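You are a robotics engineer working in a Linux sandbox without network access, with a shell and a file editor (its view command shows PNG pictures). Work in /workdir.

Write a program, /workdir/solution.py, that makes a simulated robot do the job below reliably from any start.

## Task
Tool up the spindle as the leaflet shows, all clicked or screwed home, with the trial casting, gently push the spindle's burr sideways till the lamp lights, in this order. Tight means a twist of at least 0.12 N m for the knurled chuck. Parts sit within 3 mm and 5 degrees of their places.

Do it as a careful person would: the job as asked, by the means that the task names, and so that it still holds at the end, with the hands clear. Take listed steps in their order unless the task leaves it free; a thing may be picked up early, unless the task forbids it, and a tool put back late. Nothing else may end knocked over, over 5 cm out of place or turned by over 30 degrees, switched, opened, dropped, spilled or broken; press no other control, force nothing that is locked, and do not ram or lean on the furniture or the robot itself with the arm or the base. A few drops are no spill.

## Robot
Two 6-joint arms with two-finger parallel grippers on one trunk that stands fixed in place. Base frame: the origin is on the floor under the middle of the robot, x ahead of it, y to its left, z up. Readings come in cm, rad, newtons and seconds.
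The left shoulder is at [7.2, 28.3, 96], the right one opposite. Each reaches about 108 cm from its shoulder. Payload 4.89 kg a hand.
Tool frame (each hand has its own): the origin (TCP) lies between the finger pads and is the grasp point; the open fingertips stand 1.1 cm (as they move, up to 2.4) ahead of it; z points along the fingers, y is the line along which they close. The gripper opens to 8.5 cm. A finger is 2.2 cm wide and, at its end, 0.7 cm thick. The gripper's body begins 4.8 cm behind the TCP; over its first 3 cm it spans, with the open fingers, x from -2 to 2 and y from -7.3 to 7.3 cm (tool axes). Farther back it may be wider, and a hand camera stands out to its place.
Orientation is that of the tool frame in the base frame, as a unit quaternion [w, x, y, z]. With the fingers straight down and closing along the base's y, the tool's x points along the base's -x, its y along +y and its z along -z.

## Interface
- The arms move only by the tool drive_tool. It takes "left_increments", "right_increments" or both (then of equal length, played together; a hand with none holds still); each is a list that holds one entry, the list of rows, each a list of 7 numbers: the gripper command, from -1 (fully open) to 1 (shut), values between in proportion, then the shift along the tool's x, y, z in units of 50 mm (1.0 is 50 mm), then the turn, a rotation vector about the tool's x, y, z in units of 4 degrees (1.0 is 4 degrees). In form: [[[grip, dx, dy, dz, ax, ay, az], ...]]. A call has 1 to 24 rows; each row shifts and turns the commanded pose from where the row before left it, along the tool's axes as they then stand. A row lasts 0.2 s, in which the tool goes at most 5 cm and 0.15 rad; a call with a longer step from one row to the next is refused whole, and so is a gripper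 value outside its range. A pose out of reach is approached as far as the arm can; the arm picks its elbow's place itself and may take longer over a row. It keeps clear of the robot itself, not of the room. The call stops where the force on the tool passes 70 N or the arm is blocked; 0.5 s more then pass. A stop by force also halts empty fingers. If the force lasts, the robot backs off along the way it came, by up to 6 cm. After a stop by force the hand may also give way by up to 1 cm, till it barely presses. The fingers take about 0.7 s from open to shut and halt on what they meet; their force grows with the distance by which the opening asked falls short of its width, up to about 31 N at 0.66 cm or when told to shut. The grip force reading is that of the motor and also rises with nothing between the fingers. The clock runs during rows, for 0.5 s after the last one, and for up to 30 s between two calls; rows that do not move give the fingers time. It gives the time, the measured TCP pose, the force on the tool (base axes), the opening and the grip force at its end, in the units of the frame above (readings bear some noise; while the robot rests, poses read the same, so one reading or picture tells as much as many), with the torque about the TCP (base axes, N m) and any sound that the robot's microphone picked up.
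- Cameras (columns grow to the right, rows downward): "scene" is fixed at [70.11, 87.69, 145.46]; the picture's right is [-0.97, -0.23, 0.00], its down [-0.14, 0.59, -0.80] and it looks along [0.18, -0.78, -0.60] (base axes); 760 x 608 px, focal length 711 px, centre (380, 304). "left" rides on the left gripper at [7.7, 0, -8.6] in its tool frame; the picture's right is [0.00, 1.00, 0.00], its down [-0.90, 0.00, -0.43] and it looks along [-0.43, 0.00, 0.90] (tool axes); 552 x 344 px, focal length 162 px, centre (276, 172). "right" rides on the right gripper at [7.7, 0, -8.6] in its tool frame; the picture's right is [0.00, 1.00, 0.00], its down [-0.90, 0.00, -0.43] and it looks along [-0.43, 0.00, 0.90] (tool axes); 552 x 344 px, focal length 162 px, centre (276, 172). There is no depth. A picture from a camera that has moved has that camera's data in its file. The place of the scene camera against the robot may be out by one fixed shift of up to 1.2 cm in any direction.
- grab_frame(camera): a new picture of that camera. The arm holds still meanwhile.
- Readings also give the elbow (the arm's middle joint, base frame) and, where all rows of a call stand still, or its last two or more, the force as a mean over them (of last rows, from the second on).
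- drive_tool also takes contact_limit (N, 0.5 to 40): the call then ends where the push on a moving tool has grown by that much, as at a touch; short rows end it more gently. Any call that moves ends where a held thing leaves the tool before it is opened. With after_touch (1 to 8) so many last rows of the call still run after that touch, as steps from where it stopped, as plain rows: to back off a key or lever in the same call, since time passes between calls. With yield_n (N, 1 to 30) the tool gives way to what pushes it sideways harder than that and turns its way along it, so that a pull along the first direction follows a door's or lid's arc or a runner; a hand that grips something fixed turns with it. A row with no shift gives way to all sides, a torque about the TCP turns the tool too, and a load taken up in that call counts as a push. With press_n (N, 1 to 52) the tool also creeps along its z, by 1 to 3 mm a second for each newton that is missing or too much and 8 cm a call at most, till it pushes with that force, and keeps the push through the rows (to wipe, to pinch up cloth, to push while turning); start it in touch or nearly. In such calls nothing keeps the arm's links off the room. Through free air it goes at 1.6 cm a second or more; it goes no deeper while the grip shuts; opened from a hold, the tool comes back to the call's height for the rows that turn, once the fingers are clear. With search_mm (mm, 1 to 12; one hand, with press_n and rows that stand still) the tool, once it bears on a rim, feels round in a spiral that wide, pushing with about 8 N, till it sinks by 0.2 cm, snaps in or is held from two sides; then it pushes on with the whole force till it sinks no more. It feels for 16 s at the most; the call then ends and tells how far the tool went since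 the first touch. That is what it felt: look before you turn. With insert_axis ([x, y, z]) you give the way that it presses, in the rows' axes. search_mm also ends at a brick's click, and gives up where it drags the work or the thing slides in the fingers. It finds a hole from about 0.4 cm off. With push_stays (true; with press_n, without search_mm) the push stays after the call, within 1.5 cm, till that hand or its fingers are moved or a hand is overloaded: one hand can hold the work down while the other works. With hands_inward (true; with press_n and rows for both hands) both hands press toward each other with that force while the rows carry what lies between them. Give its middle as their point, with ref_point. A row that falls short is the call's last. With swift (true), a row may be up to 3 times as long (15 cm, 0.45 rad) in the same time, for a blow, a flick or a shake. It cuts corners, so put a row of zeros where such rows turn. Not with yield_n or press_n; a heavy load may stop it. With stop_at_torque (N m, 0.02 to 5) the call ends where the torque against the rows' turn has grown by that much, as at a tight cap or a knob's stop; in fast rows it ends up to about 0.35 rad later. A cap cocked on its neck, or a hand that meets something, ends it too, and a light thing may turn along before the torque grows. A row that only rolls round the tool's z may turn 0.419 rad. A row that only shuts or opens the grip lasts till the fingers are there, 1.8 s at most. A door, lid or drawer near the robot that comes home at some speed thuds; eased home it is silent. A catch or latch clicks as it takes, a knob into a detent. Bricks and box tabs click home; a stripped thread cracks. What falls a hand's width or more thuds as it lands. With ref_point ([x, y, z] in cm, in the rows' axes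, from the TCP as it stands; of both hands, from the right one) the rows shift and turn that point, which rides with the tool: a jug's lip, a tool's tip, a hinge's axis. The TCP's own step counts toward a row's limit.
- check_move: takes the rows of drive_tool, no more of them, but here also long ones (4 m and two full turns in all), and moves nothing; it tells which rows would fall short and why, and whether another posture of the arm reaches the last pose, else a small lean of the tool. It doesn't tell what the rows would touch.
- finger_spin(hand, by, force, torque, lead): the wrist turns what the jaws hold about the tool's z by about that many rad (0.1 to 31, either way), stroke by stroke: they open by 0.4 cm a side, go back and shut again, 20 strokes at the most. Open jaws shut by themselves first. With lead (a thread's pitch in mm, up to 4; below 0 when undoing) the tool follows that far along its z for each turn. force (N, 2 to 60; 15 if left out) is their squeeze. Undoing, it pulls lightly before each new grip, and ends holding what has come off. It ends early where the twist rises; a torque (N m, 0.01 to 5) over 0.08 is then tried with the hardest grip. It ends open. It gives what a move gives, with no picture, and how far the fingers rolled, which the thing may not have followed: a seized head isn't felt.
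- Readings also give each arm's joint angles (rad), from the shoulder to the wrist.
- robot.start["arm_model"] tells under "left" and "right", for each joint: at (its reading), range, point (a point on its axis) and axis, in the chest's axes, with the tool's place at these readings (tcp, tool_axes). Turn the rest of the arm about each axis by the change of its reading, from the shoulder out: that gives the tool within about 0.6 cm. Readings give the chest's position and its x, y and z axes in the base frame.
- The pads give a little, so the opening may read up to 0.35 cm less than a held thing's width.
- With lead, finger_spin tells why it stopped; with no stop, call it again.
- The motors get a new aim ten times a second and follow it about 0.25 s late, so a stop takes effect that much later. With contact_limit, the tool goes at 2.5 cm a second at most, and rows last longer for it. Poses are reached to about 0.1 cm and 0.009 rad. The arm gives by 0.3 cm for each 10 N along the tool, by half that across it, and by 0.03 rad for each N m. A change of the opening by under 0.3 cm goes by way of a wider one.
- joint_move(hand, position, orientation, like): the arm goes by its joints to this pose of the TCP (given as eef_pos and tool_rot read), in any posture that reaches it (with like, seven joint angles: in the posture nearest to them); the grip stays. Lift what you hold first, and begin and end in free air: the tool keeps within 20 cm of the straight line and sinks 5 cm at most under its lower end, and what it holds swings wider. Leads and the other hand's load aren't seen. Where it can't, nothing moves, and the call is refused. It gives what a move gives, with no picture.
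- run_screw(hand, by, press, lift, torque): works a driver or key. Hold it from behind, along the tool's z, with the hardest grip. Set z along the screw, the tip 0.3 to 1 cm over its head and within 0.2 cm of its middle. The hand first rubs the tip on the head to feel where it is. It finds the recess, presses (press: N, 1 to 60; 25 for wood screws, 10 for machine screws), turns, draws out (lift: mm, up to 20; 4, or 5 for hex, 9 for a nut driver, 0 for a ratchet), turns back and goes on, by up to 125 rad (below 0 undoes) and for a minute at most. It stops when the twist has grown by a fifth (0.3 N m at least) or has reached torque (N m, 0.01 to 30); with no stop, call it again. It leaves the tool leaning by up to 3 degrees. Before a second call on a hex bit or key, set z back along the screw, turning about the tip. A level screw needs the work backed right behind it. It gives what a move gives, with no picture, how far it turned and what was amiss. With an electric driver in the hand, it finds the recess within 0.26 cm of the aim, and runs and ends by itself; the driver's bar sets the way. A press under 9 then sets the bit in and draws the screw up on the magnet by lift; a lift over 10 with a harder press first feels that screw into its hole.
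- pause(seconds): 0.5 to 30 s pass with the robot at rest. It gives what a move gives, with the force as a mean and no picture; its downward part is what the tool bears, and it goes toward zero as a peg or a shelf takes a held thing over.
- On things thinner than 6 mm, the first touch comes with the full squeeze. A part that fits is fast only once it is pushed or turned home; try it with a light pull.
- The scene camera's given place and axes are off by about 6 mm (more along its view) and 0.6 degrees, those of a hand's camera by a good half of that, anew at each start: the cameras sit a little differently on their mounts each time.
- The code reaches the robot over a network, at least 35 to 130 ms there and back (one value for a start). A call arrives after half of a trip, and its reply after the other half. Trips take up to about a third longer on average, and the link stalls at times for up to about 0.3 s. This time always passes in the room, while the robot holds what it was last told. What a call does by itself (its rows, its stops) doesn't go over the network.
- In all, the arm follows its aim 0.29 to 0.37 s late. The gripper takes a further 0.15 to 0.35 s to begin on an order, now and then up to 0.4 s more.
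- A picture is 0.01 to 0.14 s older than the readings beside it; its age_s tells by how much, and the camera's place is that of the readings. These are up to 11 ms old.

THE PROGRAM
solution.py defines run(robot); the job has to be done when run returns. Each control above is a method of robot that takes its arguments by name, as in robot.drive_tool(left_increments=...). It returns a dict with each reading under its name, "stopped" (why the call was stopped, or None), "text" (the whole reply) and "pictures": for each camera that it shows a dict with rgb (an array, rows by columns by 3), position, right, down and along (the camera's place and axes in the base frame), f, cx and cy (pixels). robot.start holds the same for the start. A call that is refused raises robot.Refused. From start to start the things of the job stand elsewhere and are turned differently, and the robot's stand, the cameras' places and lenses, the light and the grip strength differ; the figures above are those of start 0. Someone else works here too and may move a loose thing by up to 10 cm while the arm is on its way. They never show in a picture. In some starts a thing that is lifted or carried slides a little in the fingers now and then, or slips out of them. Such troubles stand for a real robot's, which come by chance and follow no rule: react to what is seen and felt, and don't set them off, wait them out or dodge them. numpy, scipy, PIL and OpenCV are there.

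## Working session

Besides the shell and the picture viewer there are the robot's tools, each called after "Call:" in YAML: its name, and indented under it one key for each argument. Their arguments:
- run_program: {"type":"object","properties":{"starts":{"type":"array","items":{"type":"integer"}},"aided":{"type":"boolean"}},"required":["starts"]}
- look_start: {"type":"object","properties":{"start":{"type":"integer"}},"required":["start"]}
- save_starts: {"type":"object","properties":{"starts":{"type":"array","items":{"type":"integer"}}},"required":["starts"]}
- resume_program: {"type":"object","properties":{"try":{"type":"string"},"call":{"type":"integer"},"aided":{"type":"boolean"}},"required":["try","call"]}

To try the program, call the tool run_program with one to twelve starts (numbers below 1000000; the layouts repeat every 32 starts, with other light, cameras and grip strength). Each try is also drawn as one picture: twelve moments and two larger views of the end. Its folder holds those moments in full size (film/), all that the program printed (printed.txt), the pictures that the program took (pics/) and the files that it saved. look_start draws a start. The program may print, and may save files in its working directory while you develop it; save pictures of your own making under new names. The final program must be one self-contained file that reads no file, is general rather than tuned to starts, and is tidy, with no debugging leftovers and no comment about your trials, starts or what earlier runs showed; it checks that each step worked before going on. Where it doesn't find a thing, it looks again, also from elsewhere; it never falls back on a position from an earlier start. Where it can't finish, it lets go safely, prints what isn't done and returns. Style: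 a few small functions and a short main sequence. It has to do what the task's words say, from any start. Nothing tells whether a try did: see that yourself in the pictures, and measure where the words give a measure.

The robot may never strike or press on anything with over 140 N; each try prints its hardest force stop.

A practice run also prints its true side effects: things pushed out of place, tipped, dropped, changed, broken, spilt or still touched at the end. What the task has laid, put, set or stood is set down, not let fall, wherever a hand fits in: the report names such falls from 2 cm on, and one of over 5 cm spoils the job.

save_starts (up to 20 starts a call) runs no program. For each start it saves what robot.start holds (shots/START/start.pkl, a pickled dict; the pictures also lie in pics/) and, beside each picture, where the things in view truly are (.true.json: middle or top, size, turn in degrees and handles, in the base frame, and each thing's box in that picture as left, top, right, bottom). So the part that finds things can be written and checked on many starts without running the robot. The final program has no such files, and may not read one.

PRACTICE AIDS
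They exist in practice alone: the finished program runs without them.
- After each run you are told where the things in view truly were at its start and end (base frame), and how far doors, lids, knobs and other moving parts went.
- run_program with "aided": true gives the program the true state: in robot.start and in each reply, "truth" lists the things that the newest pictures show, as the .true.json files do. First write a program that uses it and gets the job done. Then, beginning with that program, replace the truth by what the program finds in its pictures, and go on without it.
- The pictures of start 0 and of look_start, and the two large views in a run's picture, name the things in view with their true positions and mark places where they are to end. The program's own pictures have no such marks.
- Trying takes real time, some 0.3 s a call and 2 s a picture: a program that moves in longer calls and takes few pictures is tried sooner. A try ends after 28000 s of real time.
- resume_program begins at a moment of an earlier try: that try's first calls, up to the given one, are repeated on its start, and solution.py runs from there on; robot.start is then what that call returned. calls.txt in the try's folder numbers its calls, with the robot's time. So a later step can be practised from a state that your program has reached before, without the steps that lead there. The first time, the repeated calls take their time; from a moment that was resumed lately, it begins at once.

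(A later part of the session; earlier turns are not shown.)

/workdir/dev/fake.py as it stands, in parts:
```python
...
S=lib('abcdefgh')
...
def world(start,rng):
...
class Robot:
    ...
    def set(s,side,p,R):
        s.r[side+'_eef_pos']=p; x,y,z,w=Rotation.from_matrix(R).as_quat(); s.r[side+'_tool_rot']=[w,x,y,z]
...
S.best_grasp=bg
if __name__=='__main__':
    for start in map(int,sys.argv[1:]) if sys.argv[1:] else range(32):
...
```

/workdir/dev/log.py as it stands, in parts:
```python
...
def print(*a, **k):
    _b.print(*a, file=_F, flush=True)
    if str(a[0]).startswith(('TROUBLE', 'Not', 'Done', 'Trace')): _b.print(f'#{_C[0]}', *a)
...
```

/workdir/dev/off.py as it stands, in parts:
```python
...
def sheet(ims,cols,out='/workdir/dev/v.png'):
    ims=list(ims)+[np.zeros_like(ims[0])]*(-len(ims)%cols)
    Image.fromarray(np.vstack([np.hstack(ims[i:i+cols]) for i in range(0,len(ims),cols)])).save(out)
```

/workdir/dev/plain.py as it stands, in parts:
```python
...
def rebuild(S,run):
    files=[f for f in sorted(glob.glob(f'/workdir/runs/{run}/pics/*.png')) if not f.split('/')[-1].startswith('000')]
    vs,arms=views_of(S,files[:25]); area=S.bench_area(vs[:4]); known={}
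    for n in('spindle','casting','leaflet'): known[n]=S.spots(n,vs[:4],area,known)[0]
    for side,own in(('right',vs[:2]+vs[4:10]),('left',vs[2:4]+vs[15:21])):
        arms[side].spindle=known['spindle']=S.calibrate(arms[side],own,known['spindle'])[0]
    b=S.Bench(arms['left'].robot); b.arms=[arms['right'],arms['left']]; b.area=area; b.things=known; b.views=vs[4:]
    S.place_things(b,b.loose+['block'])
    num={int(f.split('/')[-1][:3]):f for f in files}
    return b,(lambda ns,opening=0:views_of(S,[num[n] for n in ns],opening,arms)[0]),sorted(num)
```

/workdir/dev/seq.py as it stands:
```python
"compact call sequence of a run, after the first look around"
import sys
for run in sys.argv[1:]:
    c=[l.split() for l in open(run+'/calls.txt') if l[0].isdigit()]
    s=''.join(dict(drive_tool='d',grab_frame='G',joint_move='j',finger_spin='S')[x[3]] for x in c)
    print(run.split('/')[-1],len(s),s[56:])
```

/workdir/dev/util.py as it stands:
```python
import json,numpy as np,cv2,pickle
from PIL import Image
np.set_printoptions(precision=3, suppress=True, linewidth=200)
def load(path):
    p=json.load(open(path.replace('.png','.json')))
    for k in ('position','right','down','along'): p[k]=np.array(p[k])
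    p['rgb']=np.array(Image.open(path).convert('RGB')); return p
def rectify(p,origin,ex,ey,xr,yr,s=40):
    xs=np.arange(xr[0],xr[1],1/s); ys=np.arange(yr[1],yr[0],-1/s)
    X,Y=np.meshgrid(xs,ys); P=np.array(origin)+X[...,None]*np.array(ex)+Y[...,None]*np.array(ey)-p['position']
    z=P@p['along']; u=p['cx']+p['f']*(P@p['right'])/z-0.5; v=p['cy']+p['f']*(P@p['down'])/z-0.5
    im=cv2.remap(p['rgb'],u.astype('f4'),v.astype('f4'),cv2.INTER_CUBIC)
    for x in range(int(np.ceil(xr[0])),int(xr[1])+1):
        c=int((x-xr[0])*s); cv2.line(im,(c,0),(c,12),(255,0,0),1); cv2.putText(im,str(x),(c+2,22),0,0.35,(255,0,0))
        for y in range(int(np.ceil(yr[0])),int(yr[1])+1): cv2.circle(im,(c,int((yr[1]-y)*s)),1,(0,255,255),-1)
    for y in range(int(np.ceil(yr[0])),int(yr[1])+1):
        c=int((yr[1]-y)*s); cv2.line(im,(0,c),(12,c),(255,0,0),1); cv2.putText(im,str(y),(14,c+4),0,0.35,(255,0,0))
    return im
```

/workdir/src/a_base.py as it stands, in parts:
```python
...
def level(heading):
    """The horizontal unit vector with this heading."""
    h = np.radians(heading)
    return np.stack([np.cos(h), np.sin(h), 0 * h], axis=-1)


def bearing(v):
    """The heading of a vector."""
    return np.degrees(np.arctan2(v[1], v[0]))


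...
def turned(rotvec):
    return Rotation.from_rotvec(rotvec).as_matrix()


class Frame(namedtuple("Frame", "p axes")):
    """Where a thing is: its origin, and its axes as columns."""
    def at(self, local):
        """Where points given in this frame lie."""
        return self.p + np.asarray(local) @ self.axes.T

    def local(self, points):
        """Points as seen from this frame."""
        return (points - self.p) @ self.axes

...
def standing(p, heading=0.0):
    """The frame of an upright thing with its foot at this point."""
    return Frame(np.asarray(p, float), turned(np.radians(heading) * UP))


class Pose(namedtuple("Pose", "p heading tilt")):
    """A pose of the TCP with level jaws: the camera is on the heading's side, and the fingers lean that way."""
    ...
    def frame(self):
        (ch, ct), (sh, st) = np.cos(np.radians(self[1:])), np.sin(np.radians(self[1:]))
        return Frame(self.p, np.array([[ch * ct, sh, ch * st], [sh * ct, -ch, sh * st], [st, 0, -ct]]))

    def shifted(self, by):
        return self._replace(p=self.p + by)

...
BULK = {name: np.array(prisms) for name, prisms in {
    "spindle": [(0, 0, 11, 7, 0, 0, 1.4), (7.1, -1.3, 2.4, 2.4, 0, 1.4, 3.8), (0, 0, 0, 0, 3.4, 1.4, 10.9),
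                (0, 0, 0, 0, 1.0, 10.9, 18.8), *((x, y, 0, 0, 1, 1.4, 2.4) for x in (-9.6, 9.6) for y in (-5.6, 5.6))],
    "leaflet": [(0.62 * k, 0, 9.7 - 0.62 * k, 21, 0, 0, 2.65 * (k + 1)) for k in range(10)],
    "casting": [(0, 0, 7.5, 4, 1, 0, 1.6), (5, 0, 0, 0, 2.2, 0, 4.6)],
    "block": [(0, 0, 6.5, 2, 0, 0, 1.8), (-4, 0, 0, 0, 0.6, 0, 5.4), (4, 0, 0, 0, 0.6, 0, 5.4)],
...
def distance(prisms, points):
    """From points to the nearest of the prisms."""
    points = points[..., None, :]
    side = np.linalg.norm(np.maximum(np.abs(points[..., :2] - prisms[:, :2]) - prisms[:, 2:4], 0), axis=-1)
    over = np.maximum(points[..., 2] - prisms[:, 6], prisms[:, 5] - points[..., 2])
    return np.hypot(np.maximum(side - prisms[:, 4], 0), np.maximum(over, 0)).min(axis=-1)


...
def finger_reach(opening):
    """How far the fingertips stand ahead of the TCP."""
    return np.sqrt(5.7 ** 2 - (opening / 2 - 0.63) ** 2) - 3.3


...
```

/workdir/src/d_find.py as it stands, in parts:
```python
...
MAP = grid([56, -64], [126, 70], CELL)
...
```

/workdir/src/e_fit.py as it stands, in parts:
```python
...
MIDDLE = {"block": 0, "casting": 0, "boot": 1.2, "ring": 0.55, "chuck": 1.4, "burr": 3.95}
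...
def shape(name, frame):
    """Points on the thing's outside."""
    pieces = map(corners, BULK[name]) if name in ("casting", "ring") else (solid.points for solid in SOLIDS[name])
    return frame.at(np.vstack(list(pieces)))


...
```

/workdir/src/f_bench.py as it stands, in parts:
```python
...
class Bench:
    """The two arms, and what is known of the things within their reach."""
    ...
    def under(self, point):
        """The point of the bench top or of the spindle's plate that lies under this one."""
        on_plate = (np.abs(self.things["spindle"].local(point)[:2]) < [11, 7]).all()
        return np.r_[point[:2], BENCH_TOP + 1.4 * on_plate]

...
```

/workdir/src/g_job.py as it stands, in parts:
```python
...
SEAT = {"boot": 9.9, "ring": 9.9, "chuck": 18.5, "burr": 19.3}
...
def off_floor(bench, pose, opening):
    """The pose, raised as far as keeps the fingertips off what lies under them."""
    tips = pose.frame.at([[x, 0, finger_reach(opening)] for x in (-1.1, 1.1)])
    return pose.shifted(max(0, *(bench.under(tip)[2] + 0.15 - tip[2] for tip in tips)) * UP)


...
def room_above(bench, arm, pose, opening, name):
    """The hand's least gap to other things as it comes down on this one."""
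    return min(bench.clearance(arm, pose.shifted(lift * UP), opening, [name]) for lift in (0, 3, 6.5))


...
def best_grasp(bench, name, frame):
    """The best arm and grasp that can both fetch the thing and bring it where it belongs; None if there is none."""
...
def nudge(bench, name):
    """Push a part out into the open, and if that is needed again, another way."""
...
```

```bash
cd /workdir; cp solution.py dev/solution_057.py; cat dev/ends.py; python3 dev/seq.py runs/057_* | cut -c1-420; python3 dev/ends.py runs/057_start14[45689] runs/057_start15*; cat runs/057_*/printed.txt
```

```text
from off import *
ims=[]
for run in sys.argv[1:]:
    f=sorted(glob.glob(run+'/film/*.png'))[-1]; im=np.array(Image.open(f).convert('RGB')); im=cv2.resize(im,(456,365),interpolation=cv2.INTER_AREA)
    cv2.putText(im,run.split('start')[-1],(4,20),0,0.7,(255,255,0),2); ims.append(im)
sheet(ims,4)
057_start144 215 dGddddddGdGdGjddGdddjjddddddddddddGdGdGjddGddddjdddjdddjjdddddddGdGdGjddGdddjjddddjjdddddddjjdSSdddddGdGdGjddGdddjjddddddddGdGdGjddGddGddGdddGddddddddddddddddd
057_start145 214 GdGddddddGdGdGjddGdddjjddddddddddddGdGdGjddGdddjdddjdddjjdddddddGdGdGjddGdddjjddddjjddddddddjjdSSddddddGdGdGjddGdddjjddddddddGdGdGjddGdGddGddGdddddddddddddddd
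057_start146 217 GdGdddddGdGdGjddGdddjjddddddddddddGdGdGjddGddddjdddjdddjjddddddddGdGdGjddGdddjjddddjjddddddddjjdSSdddddGdGdGjddGdddjjddddddddGdGdGjddGddGddGdddGddddddddddddddddd
057_start147 326 GdGddddddGdGdGjddGdddddddddGdGdGdGdGddddGdGdGddGddddddddGdGdGdGdGddGdGdGdGddddddddGdGdGdGdGdddGdGdGdGddddddddGdGdGdGdGddGdGdGdGdddddddddGdGdGdGdGdddGdGdGdGddddddddGdGdGdGdGdddGdGdGddGddddddddGdGdGdGdGddGdGdGdGddddddddGdGdGdGdGdddGdGdGdGddddddddGdGdGdGdGddGdGdGdGdddddddd
057_start148 218 GdGdddddGdGdGjddGddjjddddddddddddddGdGdGjddGddddjdddjdddjjddddddddGdGdGjddGdddjjddddjjddddddddjjdSSdddddGdGdGjddGdddjjddddddddGdGdGjddGddGddGdddGddddddddddddddddd
057_start149 267 GdGdddddGdGdGjddGdddjjdddddddddddddddddGdGdGjddGddddjdddjddjjddddddddddGdGdGjddGdddjjddddjjddddddddjjdSSdddddGdGdGjddGdddjjdddddddddGdGdGjddGdddGddGddddddddddddGdGdGdGdGdddGdGdGddGdddGdGdGjddGddGdddddddddddddddd
057_start150 213 dGdddddGdGdGjddGddjjdddddddddddddGdGdGjddGddddjdddjdddjjdddddddGdGdGjddGdddjjddddjjdddddddjjdSSddddddGdGdGjddGdddjjdddddddGdGdGjddGddGddGdddGdddddddddddddddd
057_start151 394 GdGdddddGdGdGjddGdddjjddddddddddddddddddddjjddddddddddddddddddddjjdddddddddddddGdddddddddddddGdGdGdGdGdddGdGdGddGddddGdGdGjddGdddddddddGdGdGdGdGddGdGdGdGddddGdGdGjddGdddjjdddddddddddddGdGdGjddGdddjdddjdddjjdddddddGdGdddddddGdGdGdGdGdddGdGdGdGddddGdGdGjddGdddjjddddjjdddddddddjjdSSddddGdGdGjddGdddjjdddddddGdGdGjddGdGddGddGdddddddddddddddd
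057_start152 219 GdGdddddGdGdGjddGdddjjddddddddddddGdGdGjddGddddjdddjdddjjdddddddGdGdGjddGdddjjddddjjddddddddjjdSSddddddGdGdGjddGdddjjddddddddGdGdGjddGdddGddGddddGddddddddddddddddd
057_start153 218 dGddddddGdGdGjddGdddjjddddddddddddddGdGdGjddGddddjdddjdddjjddddddddGdGdGjddGdddjjddddjjdddddddjjdSSddddddGdGdGjddGdddjjddddddddGdGdGjddGddGddGdddGdddddddddddddddd
057_start154 216 GdGddddGdGdGjddGdddjjddddddddddddGdGdGjddGdddjdddjdddjjdddddddGdGdGjddGdddjjddddjjddddddddjjdSSdddddGdGdGjddGdddjjdddddddddGdGdGjddGdddGddGddddGdddddddddddddddd
057_start155 250 GdGdddddGdddddddGdGdGdGdGddddGdGdGddGddddGdGdGjddGdddjjddddddddddddGdGdGjddGddddjdddjdddjjddddddddddGdGdGjddGdddjjddddjjdddddddjjdSSdddddGdGdGjddGdddjjddddddddGdGdGjddGddGddGdddGdddddddddddddddd
Not done, because no hand can take the boot as it lies: click the boot home, click the ring home, screw the chuck tight, click the burr home, push the burr till the lamp lights, put the casting back.
```

View /workdir/dev/v.png

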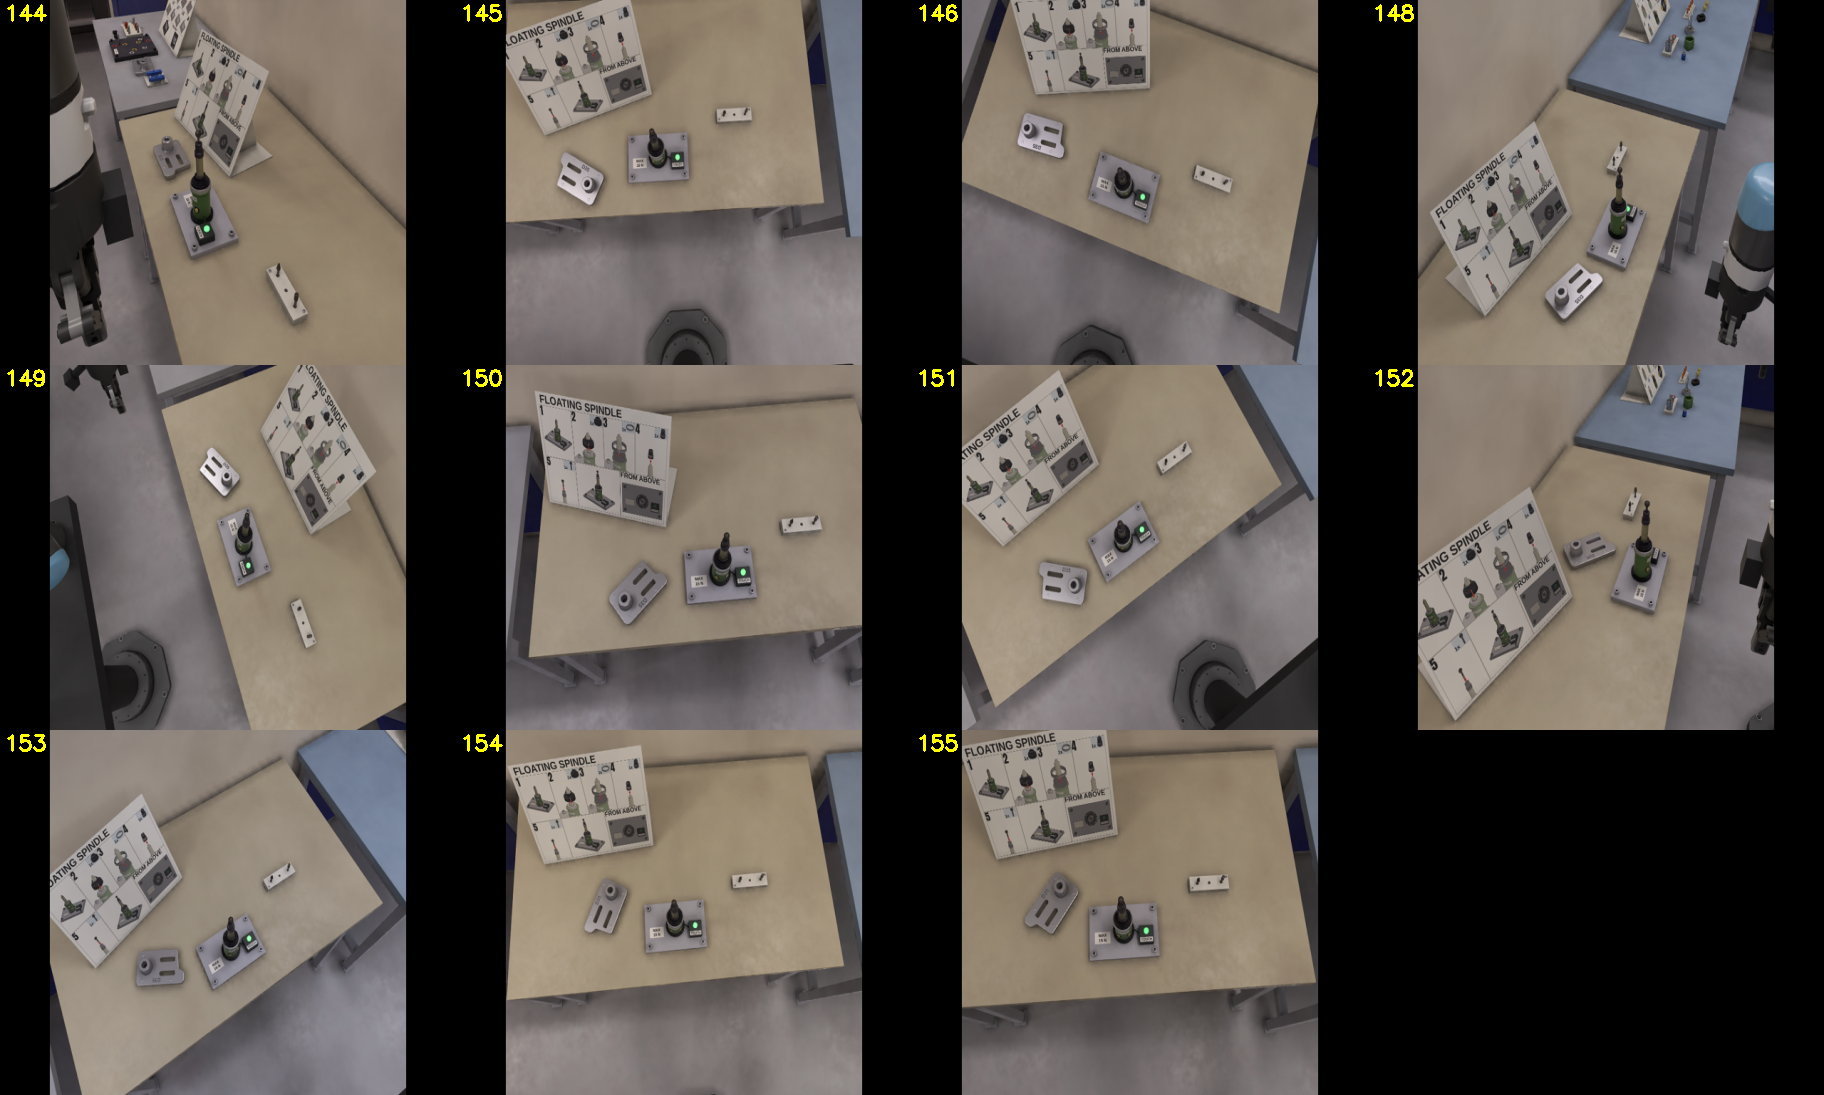

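View /workdir/runs/057_start147/film.png

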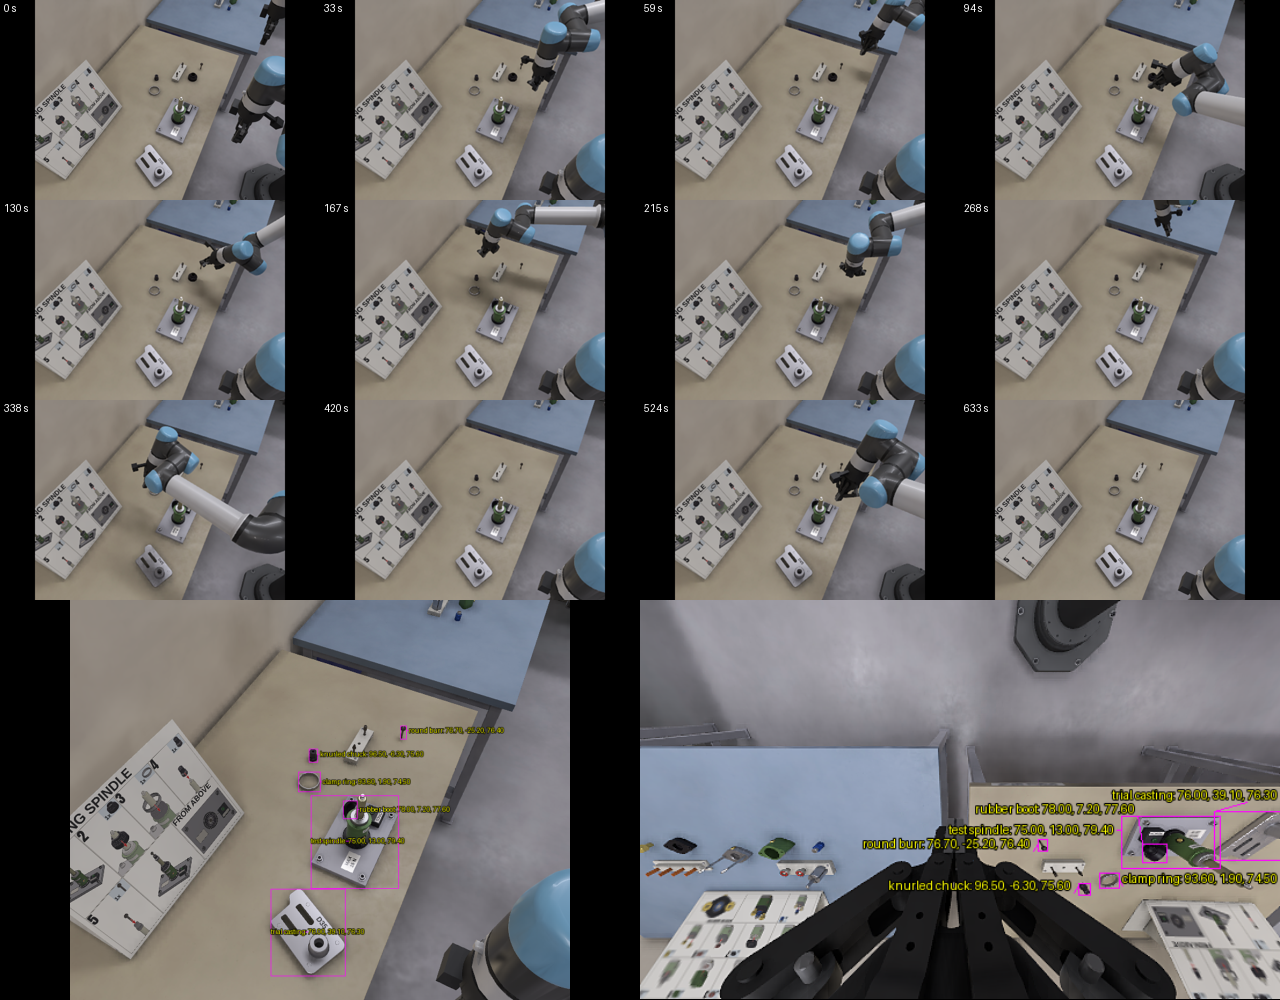

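```bash
cd /workdir; cat dev/off.py dev/show.py; ls runs/057_start152/pics | tail -8; ls runs/057_start151/pics | tr '\n' ' '; sed -n '68,142p' runs/057_start151/calls.txt | awk '{printf "%s:%s:%s ",$1,$2,substr($4,1,1)}'; echo; ls runs/057_start147/pics | tr '\n' ' '
```

```text
"offline helpers: fake arms and views from saved pictures"
import sys,glob,json,types,pickle,time
sys.path.insert(0,'/workdir/dev')
import numpy as np,cv2
from util import load,Image
def lib(parts='abcd'):
    code=''.join(open(f).read() for f in sorted(glob.glob('/workdir/src/*.py')) if f.split('/')[-1][0] in parts)
    m=types.ModuleType('S'); exec(compile(code,'S','exec'),m.__dict__); return m
NOM=None
def views_of(S,files,opening=0.0,arms=None):
    st=pickle.load(open('/workdir/shots/0/start.pkl','rb'))
    rob=types.SimpleNamespace(start=st)
    if arms is None: arms={s:S.Arm(rob,s) for s in('left','right')}
    out=[]
    for f in files:
        side=f.split('_')[-1][:-4]; a=arms[side]; p=load(f)
        a0=S.Arm(rob,side); q=st['pictures'][side]
        lens=a0.frame.relative(S.Frame(np.array(q['position']),np.column_stack([q[k] for k in('right','down','along')])))
        cam=S.Frame(p['position'],np.column_stack([p[k] for k in('right','down','along')]))
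        a.frame=cam.carry(lens.relative(S.Frame(np.zeros(3),np.eye(3)))); a.opening=opening
        v=S.View(a,p); v.file=f; v.raw=p['rgb']; out.append(v)
    return out,arms
def truth(start):
    T={}
    for f in glob.glob(f'/workdir/shots/{start%32}/pics/*.true.json'):
        for t in json.load(open(f))['things']: T[t['name']]=t
    return T
def overlay(S,v,solids,frame,reach=2,zoom=5,size=(180,130),feature=None,gain=1):
    pts,n,tg,stg=S.edges(v,solids,frame,reach); stg=stg*0.08
    px=v.project(frame.at(pts)); c=(px.min(0)+px.max(0))/2 if len(px) else v.project(frame.p)
    o=c-np.array(size)/2
    M=np.array([[zoom,0,-o[0]*zoom],[0,zoom,-o[1]*zoom]],float)
    src=v.raw if feature is None else np.dstack([np.clip(getattr(v,feature)*200+40,0,255).astype('u1')]*3)
    im=cv2.warpAffine(np.clip(src*float(gain),0,255).astype('u1'),M,(size[0]*zoom,size[1]*zoom),flags=cv2.INTER_CUBIC)
    for a,b,s in zip(px,tg,stg):
        cv2.circle(im,tuple(((a-o)*zoom).round().astype(int)),1,(0,255,0),-1)
        if s>0.03: cv2.circle(im,tuple(((b-o)*zoom).round().astype(int)),1,(255,0,0),-1)
    return im
def sheet(ims,cols,out='/workdir/dev/v.png'):
    ims=list(ims)+[np.zeros_like(ims[0])]*(-len(ims)%cols)
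    Image.fromarray(np.vstack([np.hstack(ims[i:i+cols]) for i in range(0,len(ims),cols)])).save(out)
from off import *
run=sys.argv[1]; ims=[]
for n in sys.argv[2:]:
    f=glob.glob(f'/workdir/runs/{run}/pics/{int(n):03d}_*.png')[0]; im=np.array(Image.open(f).convert('RGB')); j=json.load(open(f[:-4]+'.json'))
    cv2.putText(im,f"{n} {np.round(j['position'],1)} {np.round(j['along'],2)}",(4,16),0,0.5,(255,255,0),1); ims.append(im)
sheet(ims,3)
224_left.json
224_left.png
229_left.json
229_left.png
232_left.json
232_left.png
238_left.json
238_left.png
000_left.json 000_left.png 000_right.json 000_right.png 000_scene.json 000_scene.png 005_right.json 005_right.png 007_right.json 007_right.png 011_left.json 011_left.png 014_left.json 014_left.png 019_right.json 019_right.png 021_right.json 021_right.png 024_right.json 024_right.png 028_right.json 028_right.png 031_right.json 031_right.png 033_right.json 033_right.png 036_right.json 036_right.png 038_right.json 038_right.png 040_right.json 040_right.png 043_right.json 043_right.png 045_right.json 045_right.png 049_left.json 049_left.png 052_left.json 052_left.png 054_left.json 054_left.png 058_left.json 058_left.png 060_left.json 060_left.png 063_left.json 063_left.png 067_left.json 067_left.png 069_left.json 069_left.png 071_left.json 071_left.png 074_left.json 074_left.png 082_right.json 082_right.png 084_right.json 084_right.png 086_right.json 086_right.png 091_right.json 091_right.png 166_right.json 166_right.png 181_right.json 181_right.png 183_right.json 183_right.png 185_right.json 185_right.png 188_right.json 188_right.png 190_right.json 190_right.png 194_left.json 194_left.png 196_left.json 196_left.png 199_left.json 199_left.png 202_left.json 202_left.png 208_right.json 208_right.png 210_right.json 210_right.png 212_right.json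 212_right.png 216_right.json 216_right.png 227_right.json 227_right.png 229_right.json 229_right.png 231_right.json 231_right.png 233_right.json 233_right.png 235_right.json 235_right.png 239_left.json 239_left.png 241_left.json 241_left.png 243_left.json 243_left.png 245_left.json 245_left.png 251_right.json 251_right.png 253_right.json 253_right.png 255_right.json 255_right.png 259_right.json 259_right.png 280_right.json 280_right.png 282_right.json 282_right.png 284_right.json 284_right.png 288_right.json 288_right.png 311_right.json 311_right.png 313_right.json 313_right.png 322_right.json 322_right.png 324_right.json 324_right.png 326_right.json 326_right.png 328_right.json 328_right.png 330_right.json 330_right.png 334_left.json 334_left.png 336_left.json 336_left.png 339_left.json 339_left.png 341_left.json 341_left.png 346_right.json 346_right.png 348_right.json 348_right.png 350_right.json 350_right.png 354_right.json 354_right.png 388_left.json 388_left.png 390_left.json 390_left.png 392_left.json 392_left.png 396_left.json 396_left.png 410_left.json 410_left.png 412_left.json 412_left.png 414_left.json 414_left.png 418_left.json 418_left.png 420_left.json 420_left.png 423_left.json 423_left.png 426_left.json 426_left.png 68:142.6:d 69:142.7:g 70:143.7:j 71:146.2:d 72:147.3:d 73:147.4:g 74:153.1:d 75:154.9:d 76:156.6:d 77:157.6:j 78:158.6:j 79:161.4:d 80:164.1:d 81:166.9:d 82:169.7:d 83:172.4:d 84:175.2:d 85:178.0:d 86:180.7:d 87:183.5:d 88:186.3:d 89:188.2:d 90:190.2:d 91:192.2:d 92:194.2:d 93:196.1:d 94:198.1:d 95:200.1:d 96:202.0:d 97:204.0:d 98:206.0:d 99:206.9:j 100:207.9:j 101:210.7:d 102:213.4:d 103:216.2:d 104:219.0:d 105:221.7:d 106:224.5:d 107:227.3:d 108:230.0:d 109:232.8:d 110:235.6:d 111:237.6:d 112:239.5:d 113:241.5:d 114:243.4:d 115:245.4:d 116:247.4:d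 117:249.4:d 118:251.3:d 119:253.3:d 120:255.3:d 121:256.2:j 122:257.2:j 123:260.0:d 124:262.7:d 125:265.5:d 126:268.3:d 127:271.0:d 128:273.8:d 129:276.6:d 130:279.4:d 131:282.1:d 132:284.9:d 133:285.9:d 134:291.5:d 135:293.9:d 136:293.9:g 137:296.2:d 138:297.2:d 139:299.9:d 140:302.7:d 141:305.5:d 142:306.9:d 
000_left.json 000_left.png 000_right.json 000_right.png 000_scene.json 000_scene.png 005_right.json 005_right.png 007_right.json 007_right.png 011_left.json 011_left.png 014_left.json 014_left.png 019_right.json 019_right.png 021_right.json 021_right.png 024_right.json 024_right.png 028_right.json 028_right.png 031_right.json 031_right.png 033_right.json 033_right.png 035_right.json 035_right.png 038_right.json 038_right.png 040_right.json 040_right.png 042_right.json 042_right.png 045_right.json 045_right.png 049_left.json 049_left.png 051_left.json 051_left.png 053_left.json 053_left.png 057_left.json 057_left.png 060_left.json 060_left.png 062_left.json 062_left.png 066_left.json 066_left.png 069_left.json 069_left.png 071_left.json 071_left.png 073_left.json 073_left.png 082_right.json 082_right.png 084_right.json 084_right.png 087_right.json 087_right.png 091_right.json 091_right.png 103_right.json 103_right.png 105_right.json 105_right.png 107_right.json 107_right.png 109_right.json 109_right.png 112_right.json 112_right.png 118_left.json 118_left.png 120_left.json 120_left.png 122_left.json 122_left.png 126_left.json 126_left.png 136_right.json 136_right.png 139_right.json 139_right.png 141_right.json 141_right.png 143_right.json 143_right.png 145_right.json 145_right.png 149_left.json 149_left.png 151_left.json 151_left.png 153_left.json 153_left.png 156_left.json 156_left.png 166_right.json 166_right.png 168_right.json 168_right.png 171_right.json 171_right.png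 173_right.json 173_right.png 175_right.json 175_right.png 180_left.json 180_left.png 182_left.json 182_left.png 184_left.json 184_left.png 186_left.json 186_left.png 196_right.json 196_right.png 199_right.json 199_right.png 201_right.json 201_right.png 203_right.json 203_right.png 205_right.json 205_right.png 209_left.json 209_left.png 211_left.json 211_left.png 213_left.json 213_left.png 215_left.json 215_left.png 226_right.json 226_right.png 228_right.json 228_right.png 231_right.json 231_right.png 233_right.json 233_right.png 235_right.json 235_right.png 239_left.json 239_left.png 242_left.json 242_left.png 244_left.json 244_left.png 246_left.json 246_left.png 256_right.json 256_right.png 258_right.json 258_right.png 260_right.json 260_right.png 262_right.json 262_right.png 264_right.json 264_right.png 269_left.json 269_left.png 271_left.json 271_left.png 273_left.json 273_left.png 276_left.json 276_left.png 286_right.json 286_right.png 288_right.json 288_right.png 290_right.json 290_right.png 292_right.json 292_right.png 294_right.json 294_right.png 298_left.json 298_left.png 300_left.json 300_left.png 302_left.json 302_left.png 304_left.json 304_left.png 314_right.json 314_right.png 316_right.json 316_right.png 318_right.json 318_right.png 320_right.json 320_right.png 322_right.json 322_right.png 327_left.json 327_left.png 329_left.json 329_left.png 331_left.json 331_left.png 333_left.json 333_left.png 343_right.json 343_right.png 345_right.json 345_right.png 347_right.json 347_right.png 349_right.json 349_right.png 351_right.json 351_right.png 354_left.json 354_left.png 356_left.json 356_left.png 358_left.json 358_left.png 360_left.json 360_left.png 
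```

View /workdir/runs/057_start151/film.png

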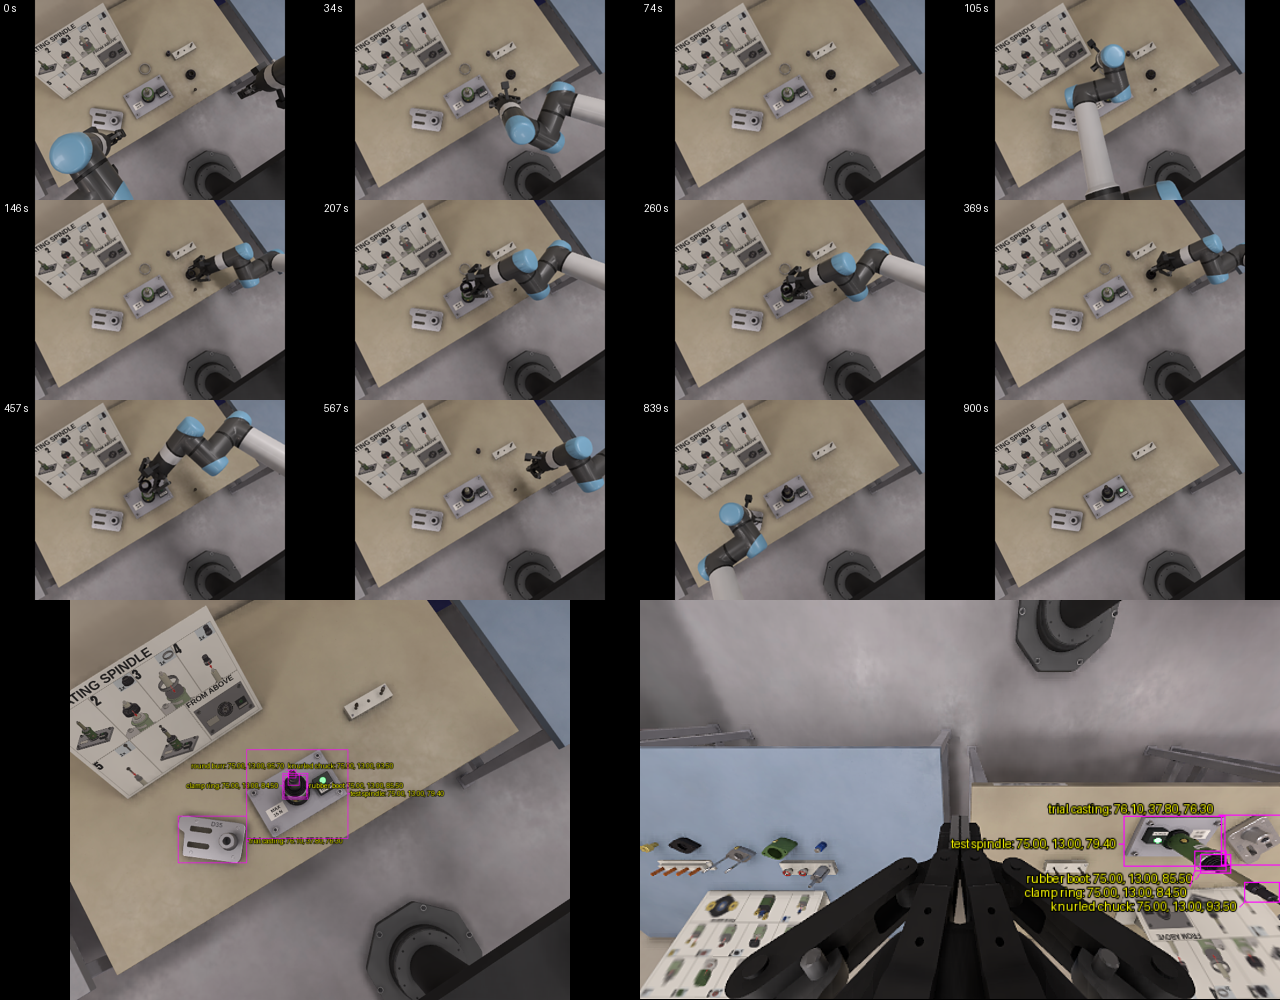

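```bash
cd /workdir/dev; cat > /tmp/s.py <<'EOF'
import sys; sys.path.insert(0,'/workdir/dev')
from off import *
ims=[]
for run,n in(('057_start151',91),('057_start151',166),('057_start152',232),('057_start147',91),('057_start147',103),('057_start147',118),('057_start151',311),('057_start151',313),('057_start149',None)):
    fs=sorted(glob.glob(f'/workdir/runs/{run}/pics/*.png'))
    f=glob.glob(f'/workdir/runs/{run}/pics/{n:03d}_*.png')[0] if n else fs[-15]
    im=np.array(Image.open(f).convert('RGB')); cv2.putText(im,run+' '+f[-14:],(4,16),0,0.5,(255,255,0),1); ims.append(im)
sheet(ims,3)
EOF
python3 /tmp/s.py
```

```text
(no output)
```

View /workdir/dev/v.png

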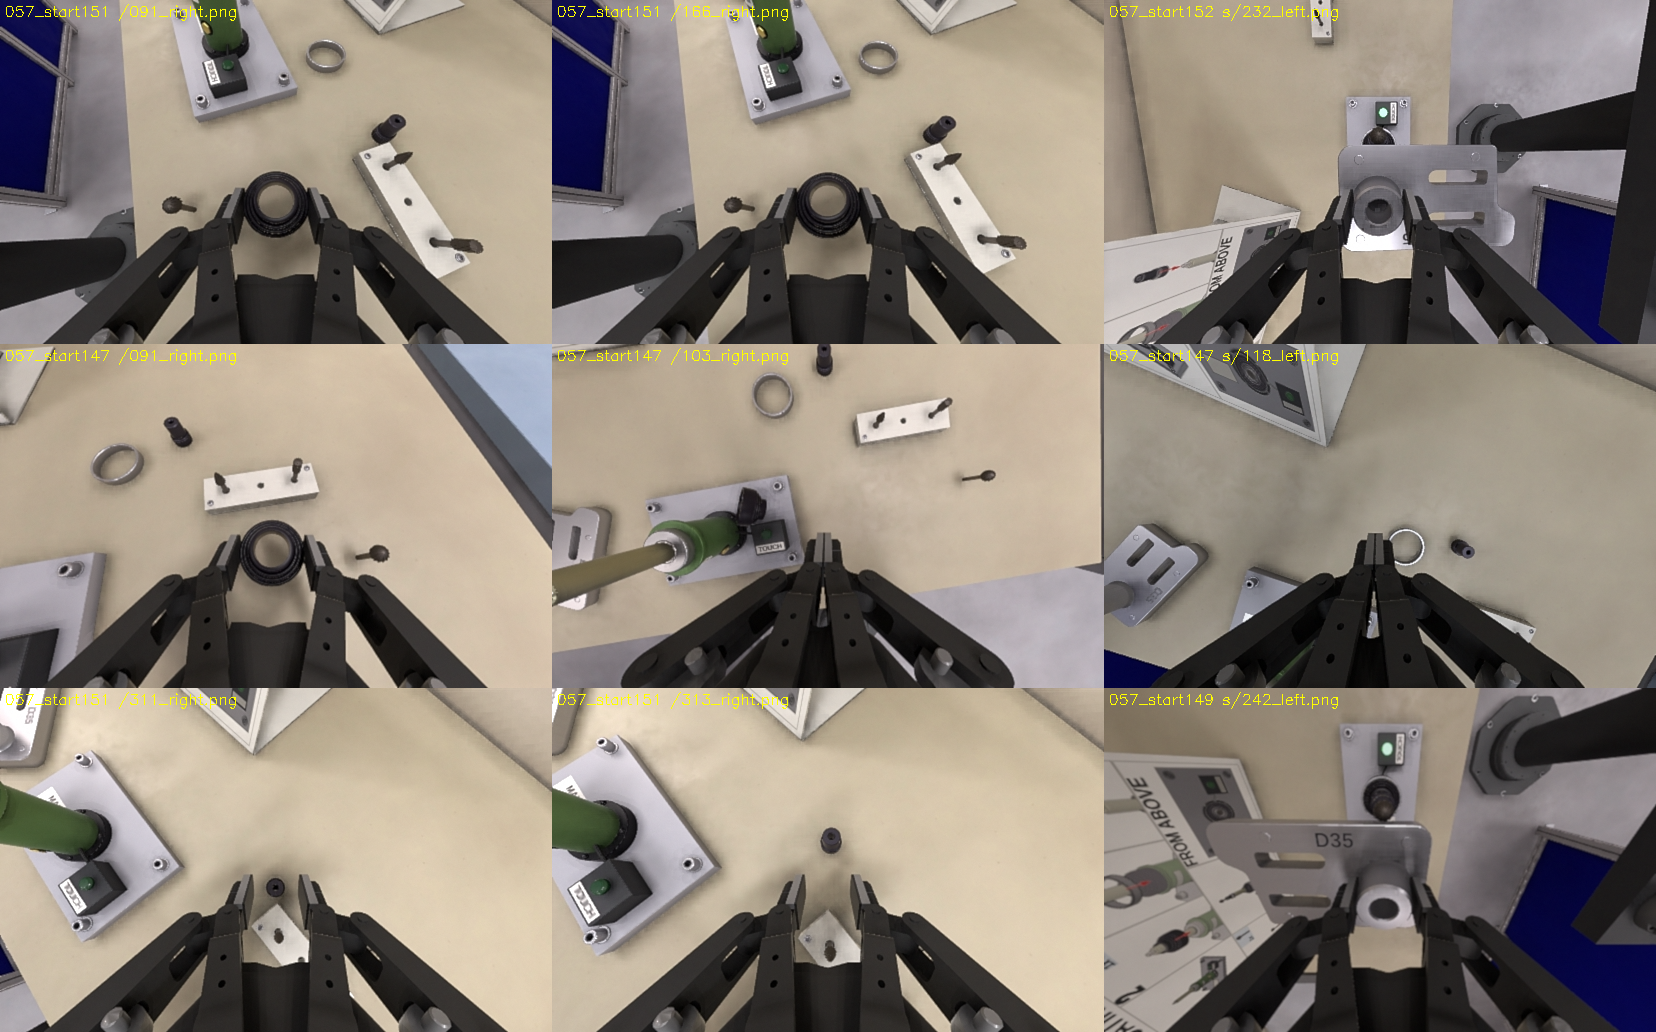

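```bash
cd /workdir; cp -r src src_old7; cat > dev/t34.py <<'EOF'
"coverage: direct grasp, pinch from any side, nudge"
from fake import *
import fake; S.best_grasp=fake._bg
from itertools import product
def pinch(bench,name,heading,tilt,slack):
    points=S.shape(name,bench.things[name]); across=points@S.level(heading+90)
    ends=np.array([points[s*across>(s*across).max()-0.05].mean(axis=0) for s in(1,-1)])
    pose,width=S.Pose(ends.mean(axis=0),heading,tilt),np.ptp(across); skew,_,deep=abs(pose.frame.local(ends[0]))
    return S.off_floor(bench,pose.shifted(pose.frame.axes[:,2]*(deep+0.6-S.finger_reach(width))),width),width+slack,skew
def can_nudge(b,name):
    class Hit(Exception): pass
    def tr(*a): raise Hit
    keep=b.travel; b.travel=tr
    try: S.nudge(b,name); return False
    except Hit: return True
    finally: b.travel=keep
def cases(seed,n,name,lean):
    rng=np.random.default_rng(seed)
    for i in range(n):
        start=int(rng.integers(32)); W=world(start,rng); b=S.Bench(Robot(start,W)); b.things=dict(W)
        b.area=(S.MAP[...,0]>59)&(S.MAP[...,0]<124)&(abs(S.MAP[...,1])<58)
        for a in b.arms: a.spindle=W['spindle']; a.frame=a.rest.frame; a.opening=0
        for done in list(S.SEAT)[:list(S.SEAT).index(name)]: b.things[done]=S.standing(W['spindle'].at(S.SEAT[done]*S.UP))
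        for _ in range(100):
            s=rng.uniform()**1.5; p=b.under(W[name].p*s+(1-s)*W['spindle'].p+np.r_[rng.normal(0,5,2),0])
            axes=S.turned(np.radians(lean)*S.level(rng.uniform(0,360))); low=S.shape(name,S.Frame(0*S.UP,axes))[:,2].min()
            f=S.Frame(p-low*S.UP,axes); pts=S.shape(name,f)
            if min(S.distance(S.BULK[n],b.things[n].local(pts+0.1*S.UP)).min() for n in W if n!=name)>0.02: break
        b.things[name]=f; yield start,b,f
if __name__=='__main__':
  name,lean=sys.argv[3],float(sys.argv[4]); t0=time.time(); res=[]
  for start,b,f in cases(int(sys.argv[1]),int(sys.argv[2]),name,lean):
    if S.best_grasp(b,name,f): res.append('g'); continue
    t=time.time(); best={}
    for slack in (1.8,1.0):
      opts=[]
      for h,tilt in product(S.HEADINGS,(0,20,40,55,-20,-35)):
        pose,op,skew=pinch(b,name,h+S.bearing(f.axes[:,2]),tilt,slack)
        if skew<0.7: opts+=[(round(S.room_above(b,a,pose,op,name),2),h,tilt,round(skew,1)) for a in b.arms]
      best[slack]=tuple(map(float,max(opts)))
    n=can_nudge(b,name); k=('P' if best[1.8][0]>0.1 else 'p' if best[1.0][0]>0.05 else '')+('n' if n else '') or '-'; res.append(k)
    if k[0]!='P': print(start,b.things['spindle'].local(f.at(S.MIDDLE[name]*S.UP)).round(1),round(S.bearing(f.axes[:,2])),best,n,round(time.time()-t,1),flush=True)
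  print(name,lean,{k:res.count(k) for k in set(res)},round(time.time()-t0))
EOF
cd dev; (python3 t34.py 1 60 boot 122; python3 t34.py 4 40 burr 83) > /tmp/a.txt 2>&1 & (python3 t34.py 2 60 chuck 98; python3 t34.py 4 40 ring 0) > /tmp/b.txt 2>&1; wait; cat /tmp/a.txt /tmp/b.txt
```

```text
14 [2.8 9.6 2.3] 156 {1.8: (-0.1, 150.0, 20.0, 0.4), 1.0: (-0.04, 150.0, 20.0, 0.4)} True 1.3
14 [5.6 4.1 3.7] 99 {1.8: (-0.09, 160.0, 0.0, 0.0), 1.0: (-0.12, 60.0, 0.0, 0.3)} True 2.7
boot 122.0 {'P': 3, 'g': 27, 'Pn': 28, 'n': 2} 64
26 [3.  6.9 2.1] 33 {1.8: (0.07, 70.0, 20.0, 0.7), 1.0: (0.19, -110.0, -35.0, 0.7)} True 0.7
burr 83.0 {'P': 1, 'pn': 1, 'g': 29, 'Pn': 9} 14
26 [3.2 3.9 2.6] -129 {1.8: (-0.55, 60.0, -20.0, 0.1), 1.0: (-0.31, 60.0, -20.0, 0.1)} False 2.7
7 [1.7 5.5 2.5] -123 {1.8: (-0.38, -180.0, -35.0, 0.0), 1.0: (-0.06, -180.0, -35.0, 0.0)} False 3.1
25 [6.6 4.  2.6] 178 {1.8: (0.02, 150.0, -35.0, 0.6), 1.0: (0.16, 150.0, -35.0, 0.6)} True 2.0
chuck 98.0 {'Pn': 15, 'g': 40, '-': 2, 'P': 2, 'pn': 1} 42
ring 0.0 {'g': 39, 'Pn': 1} 22
```

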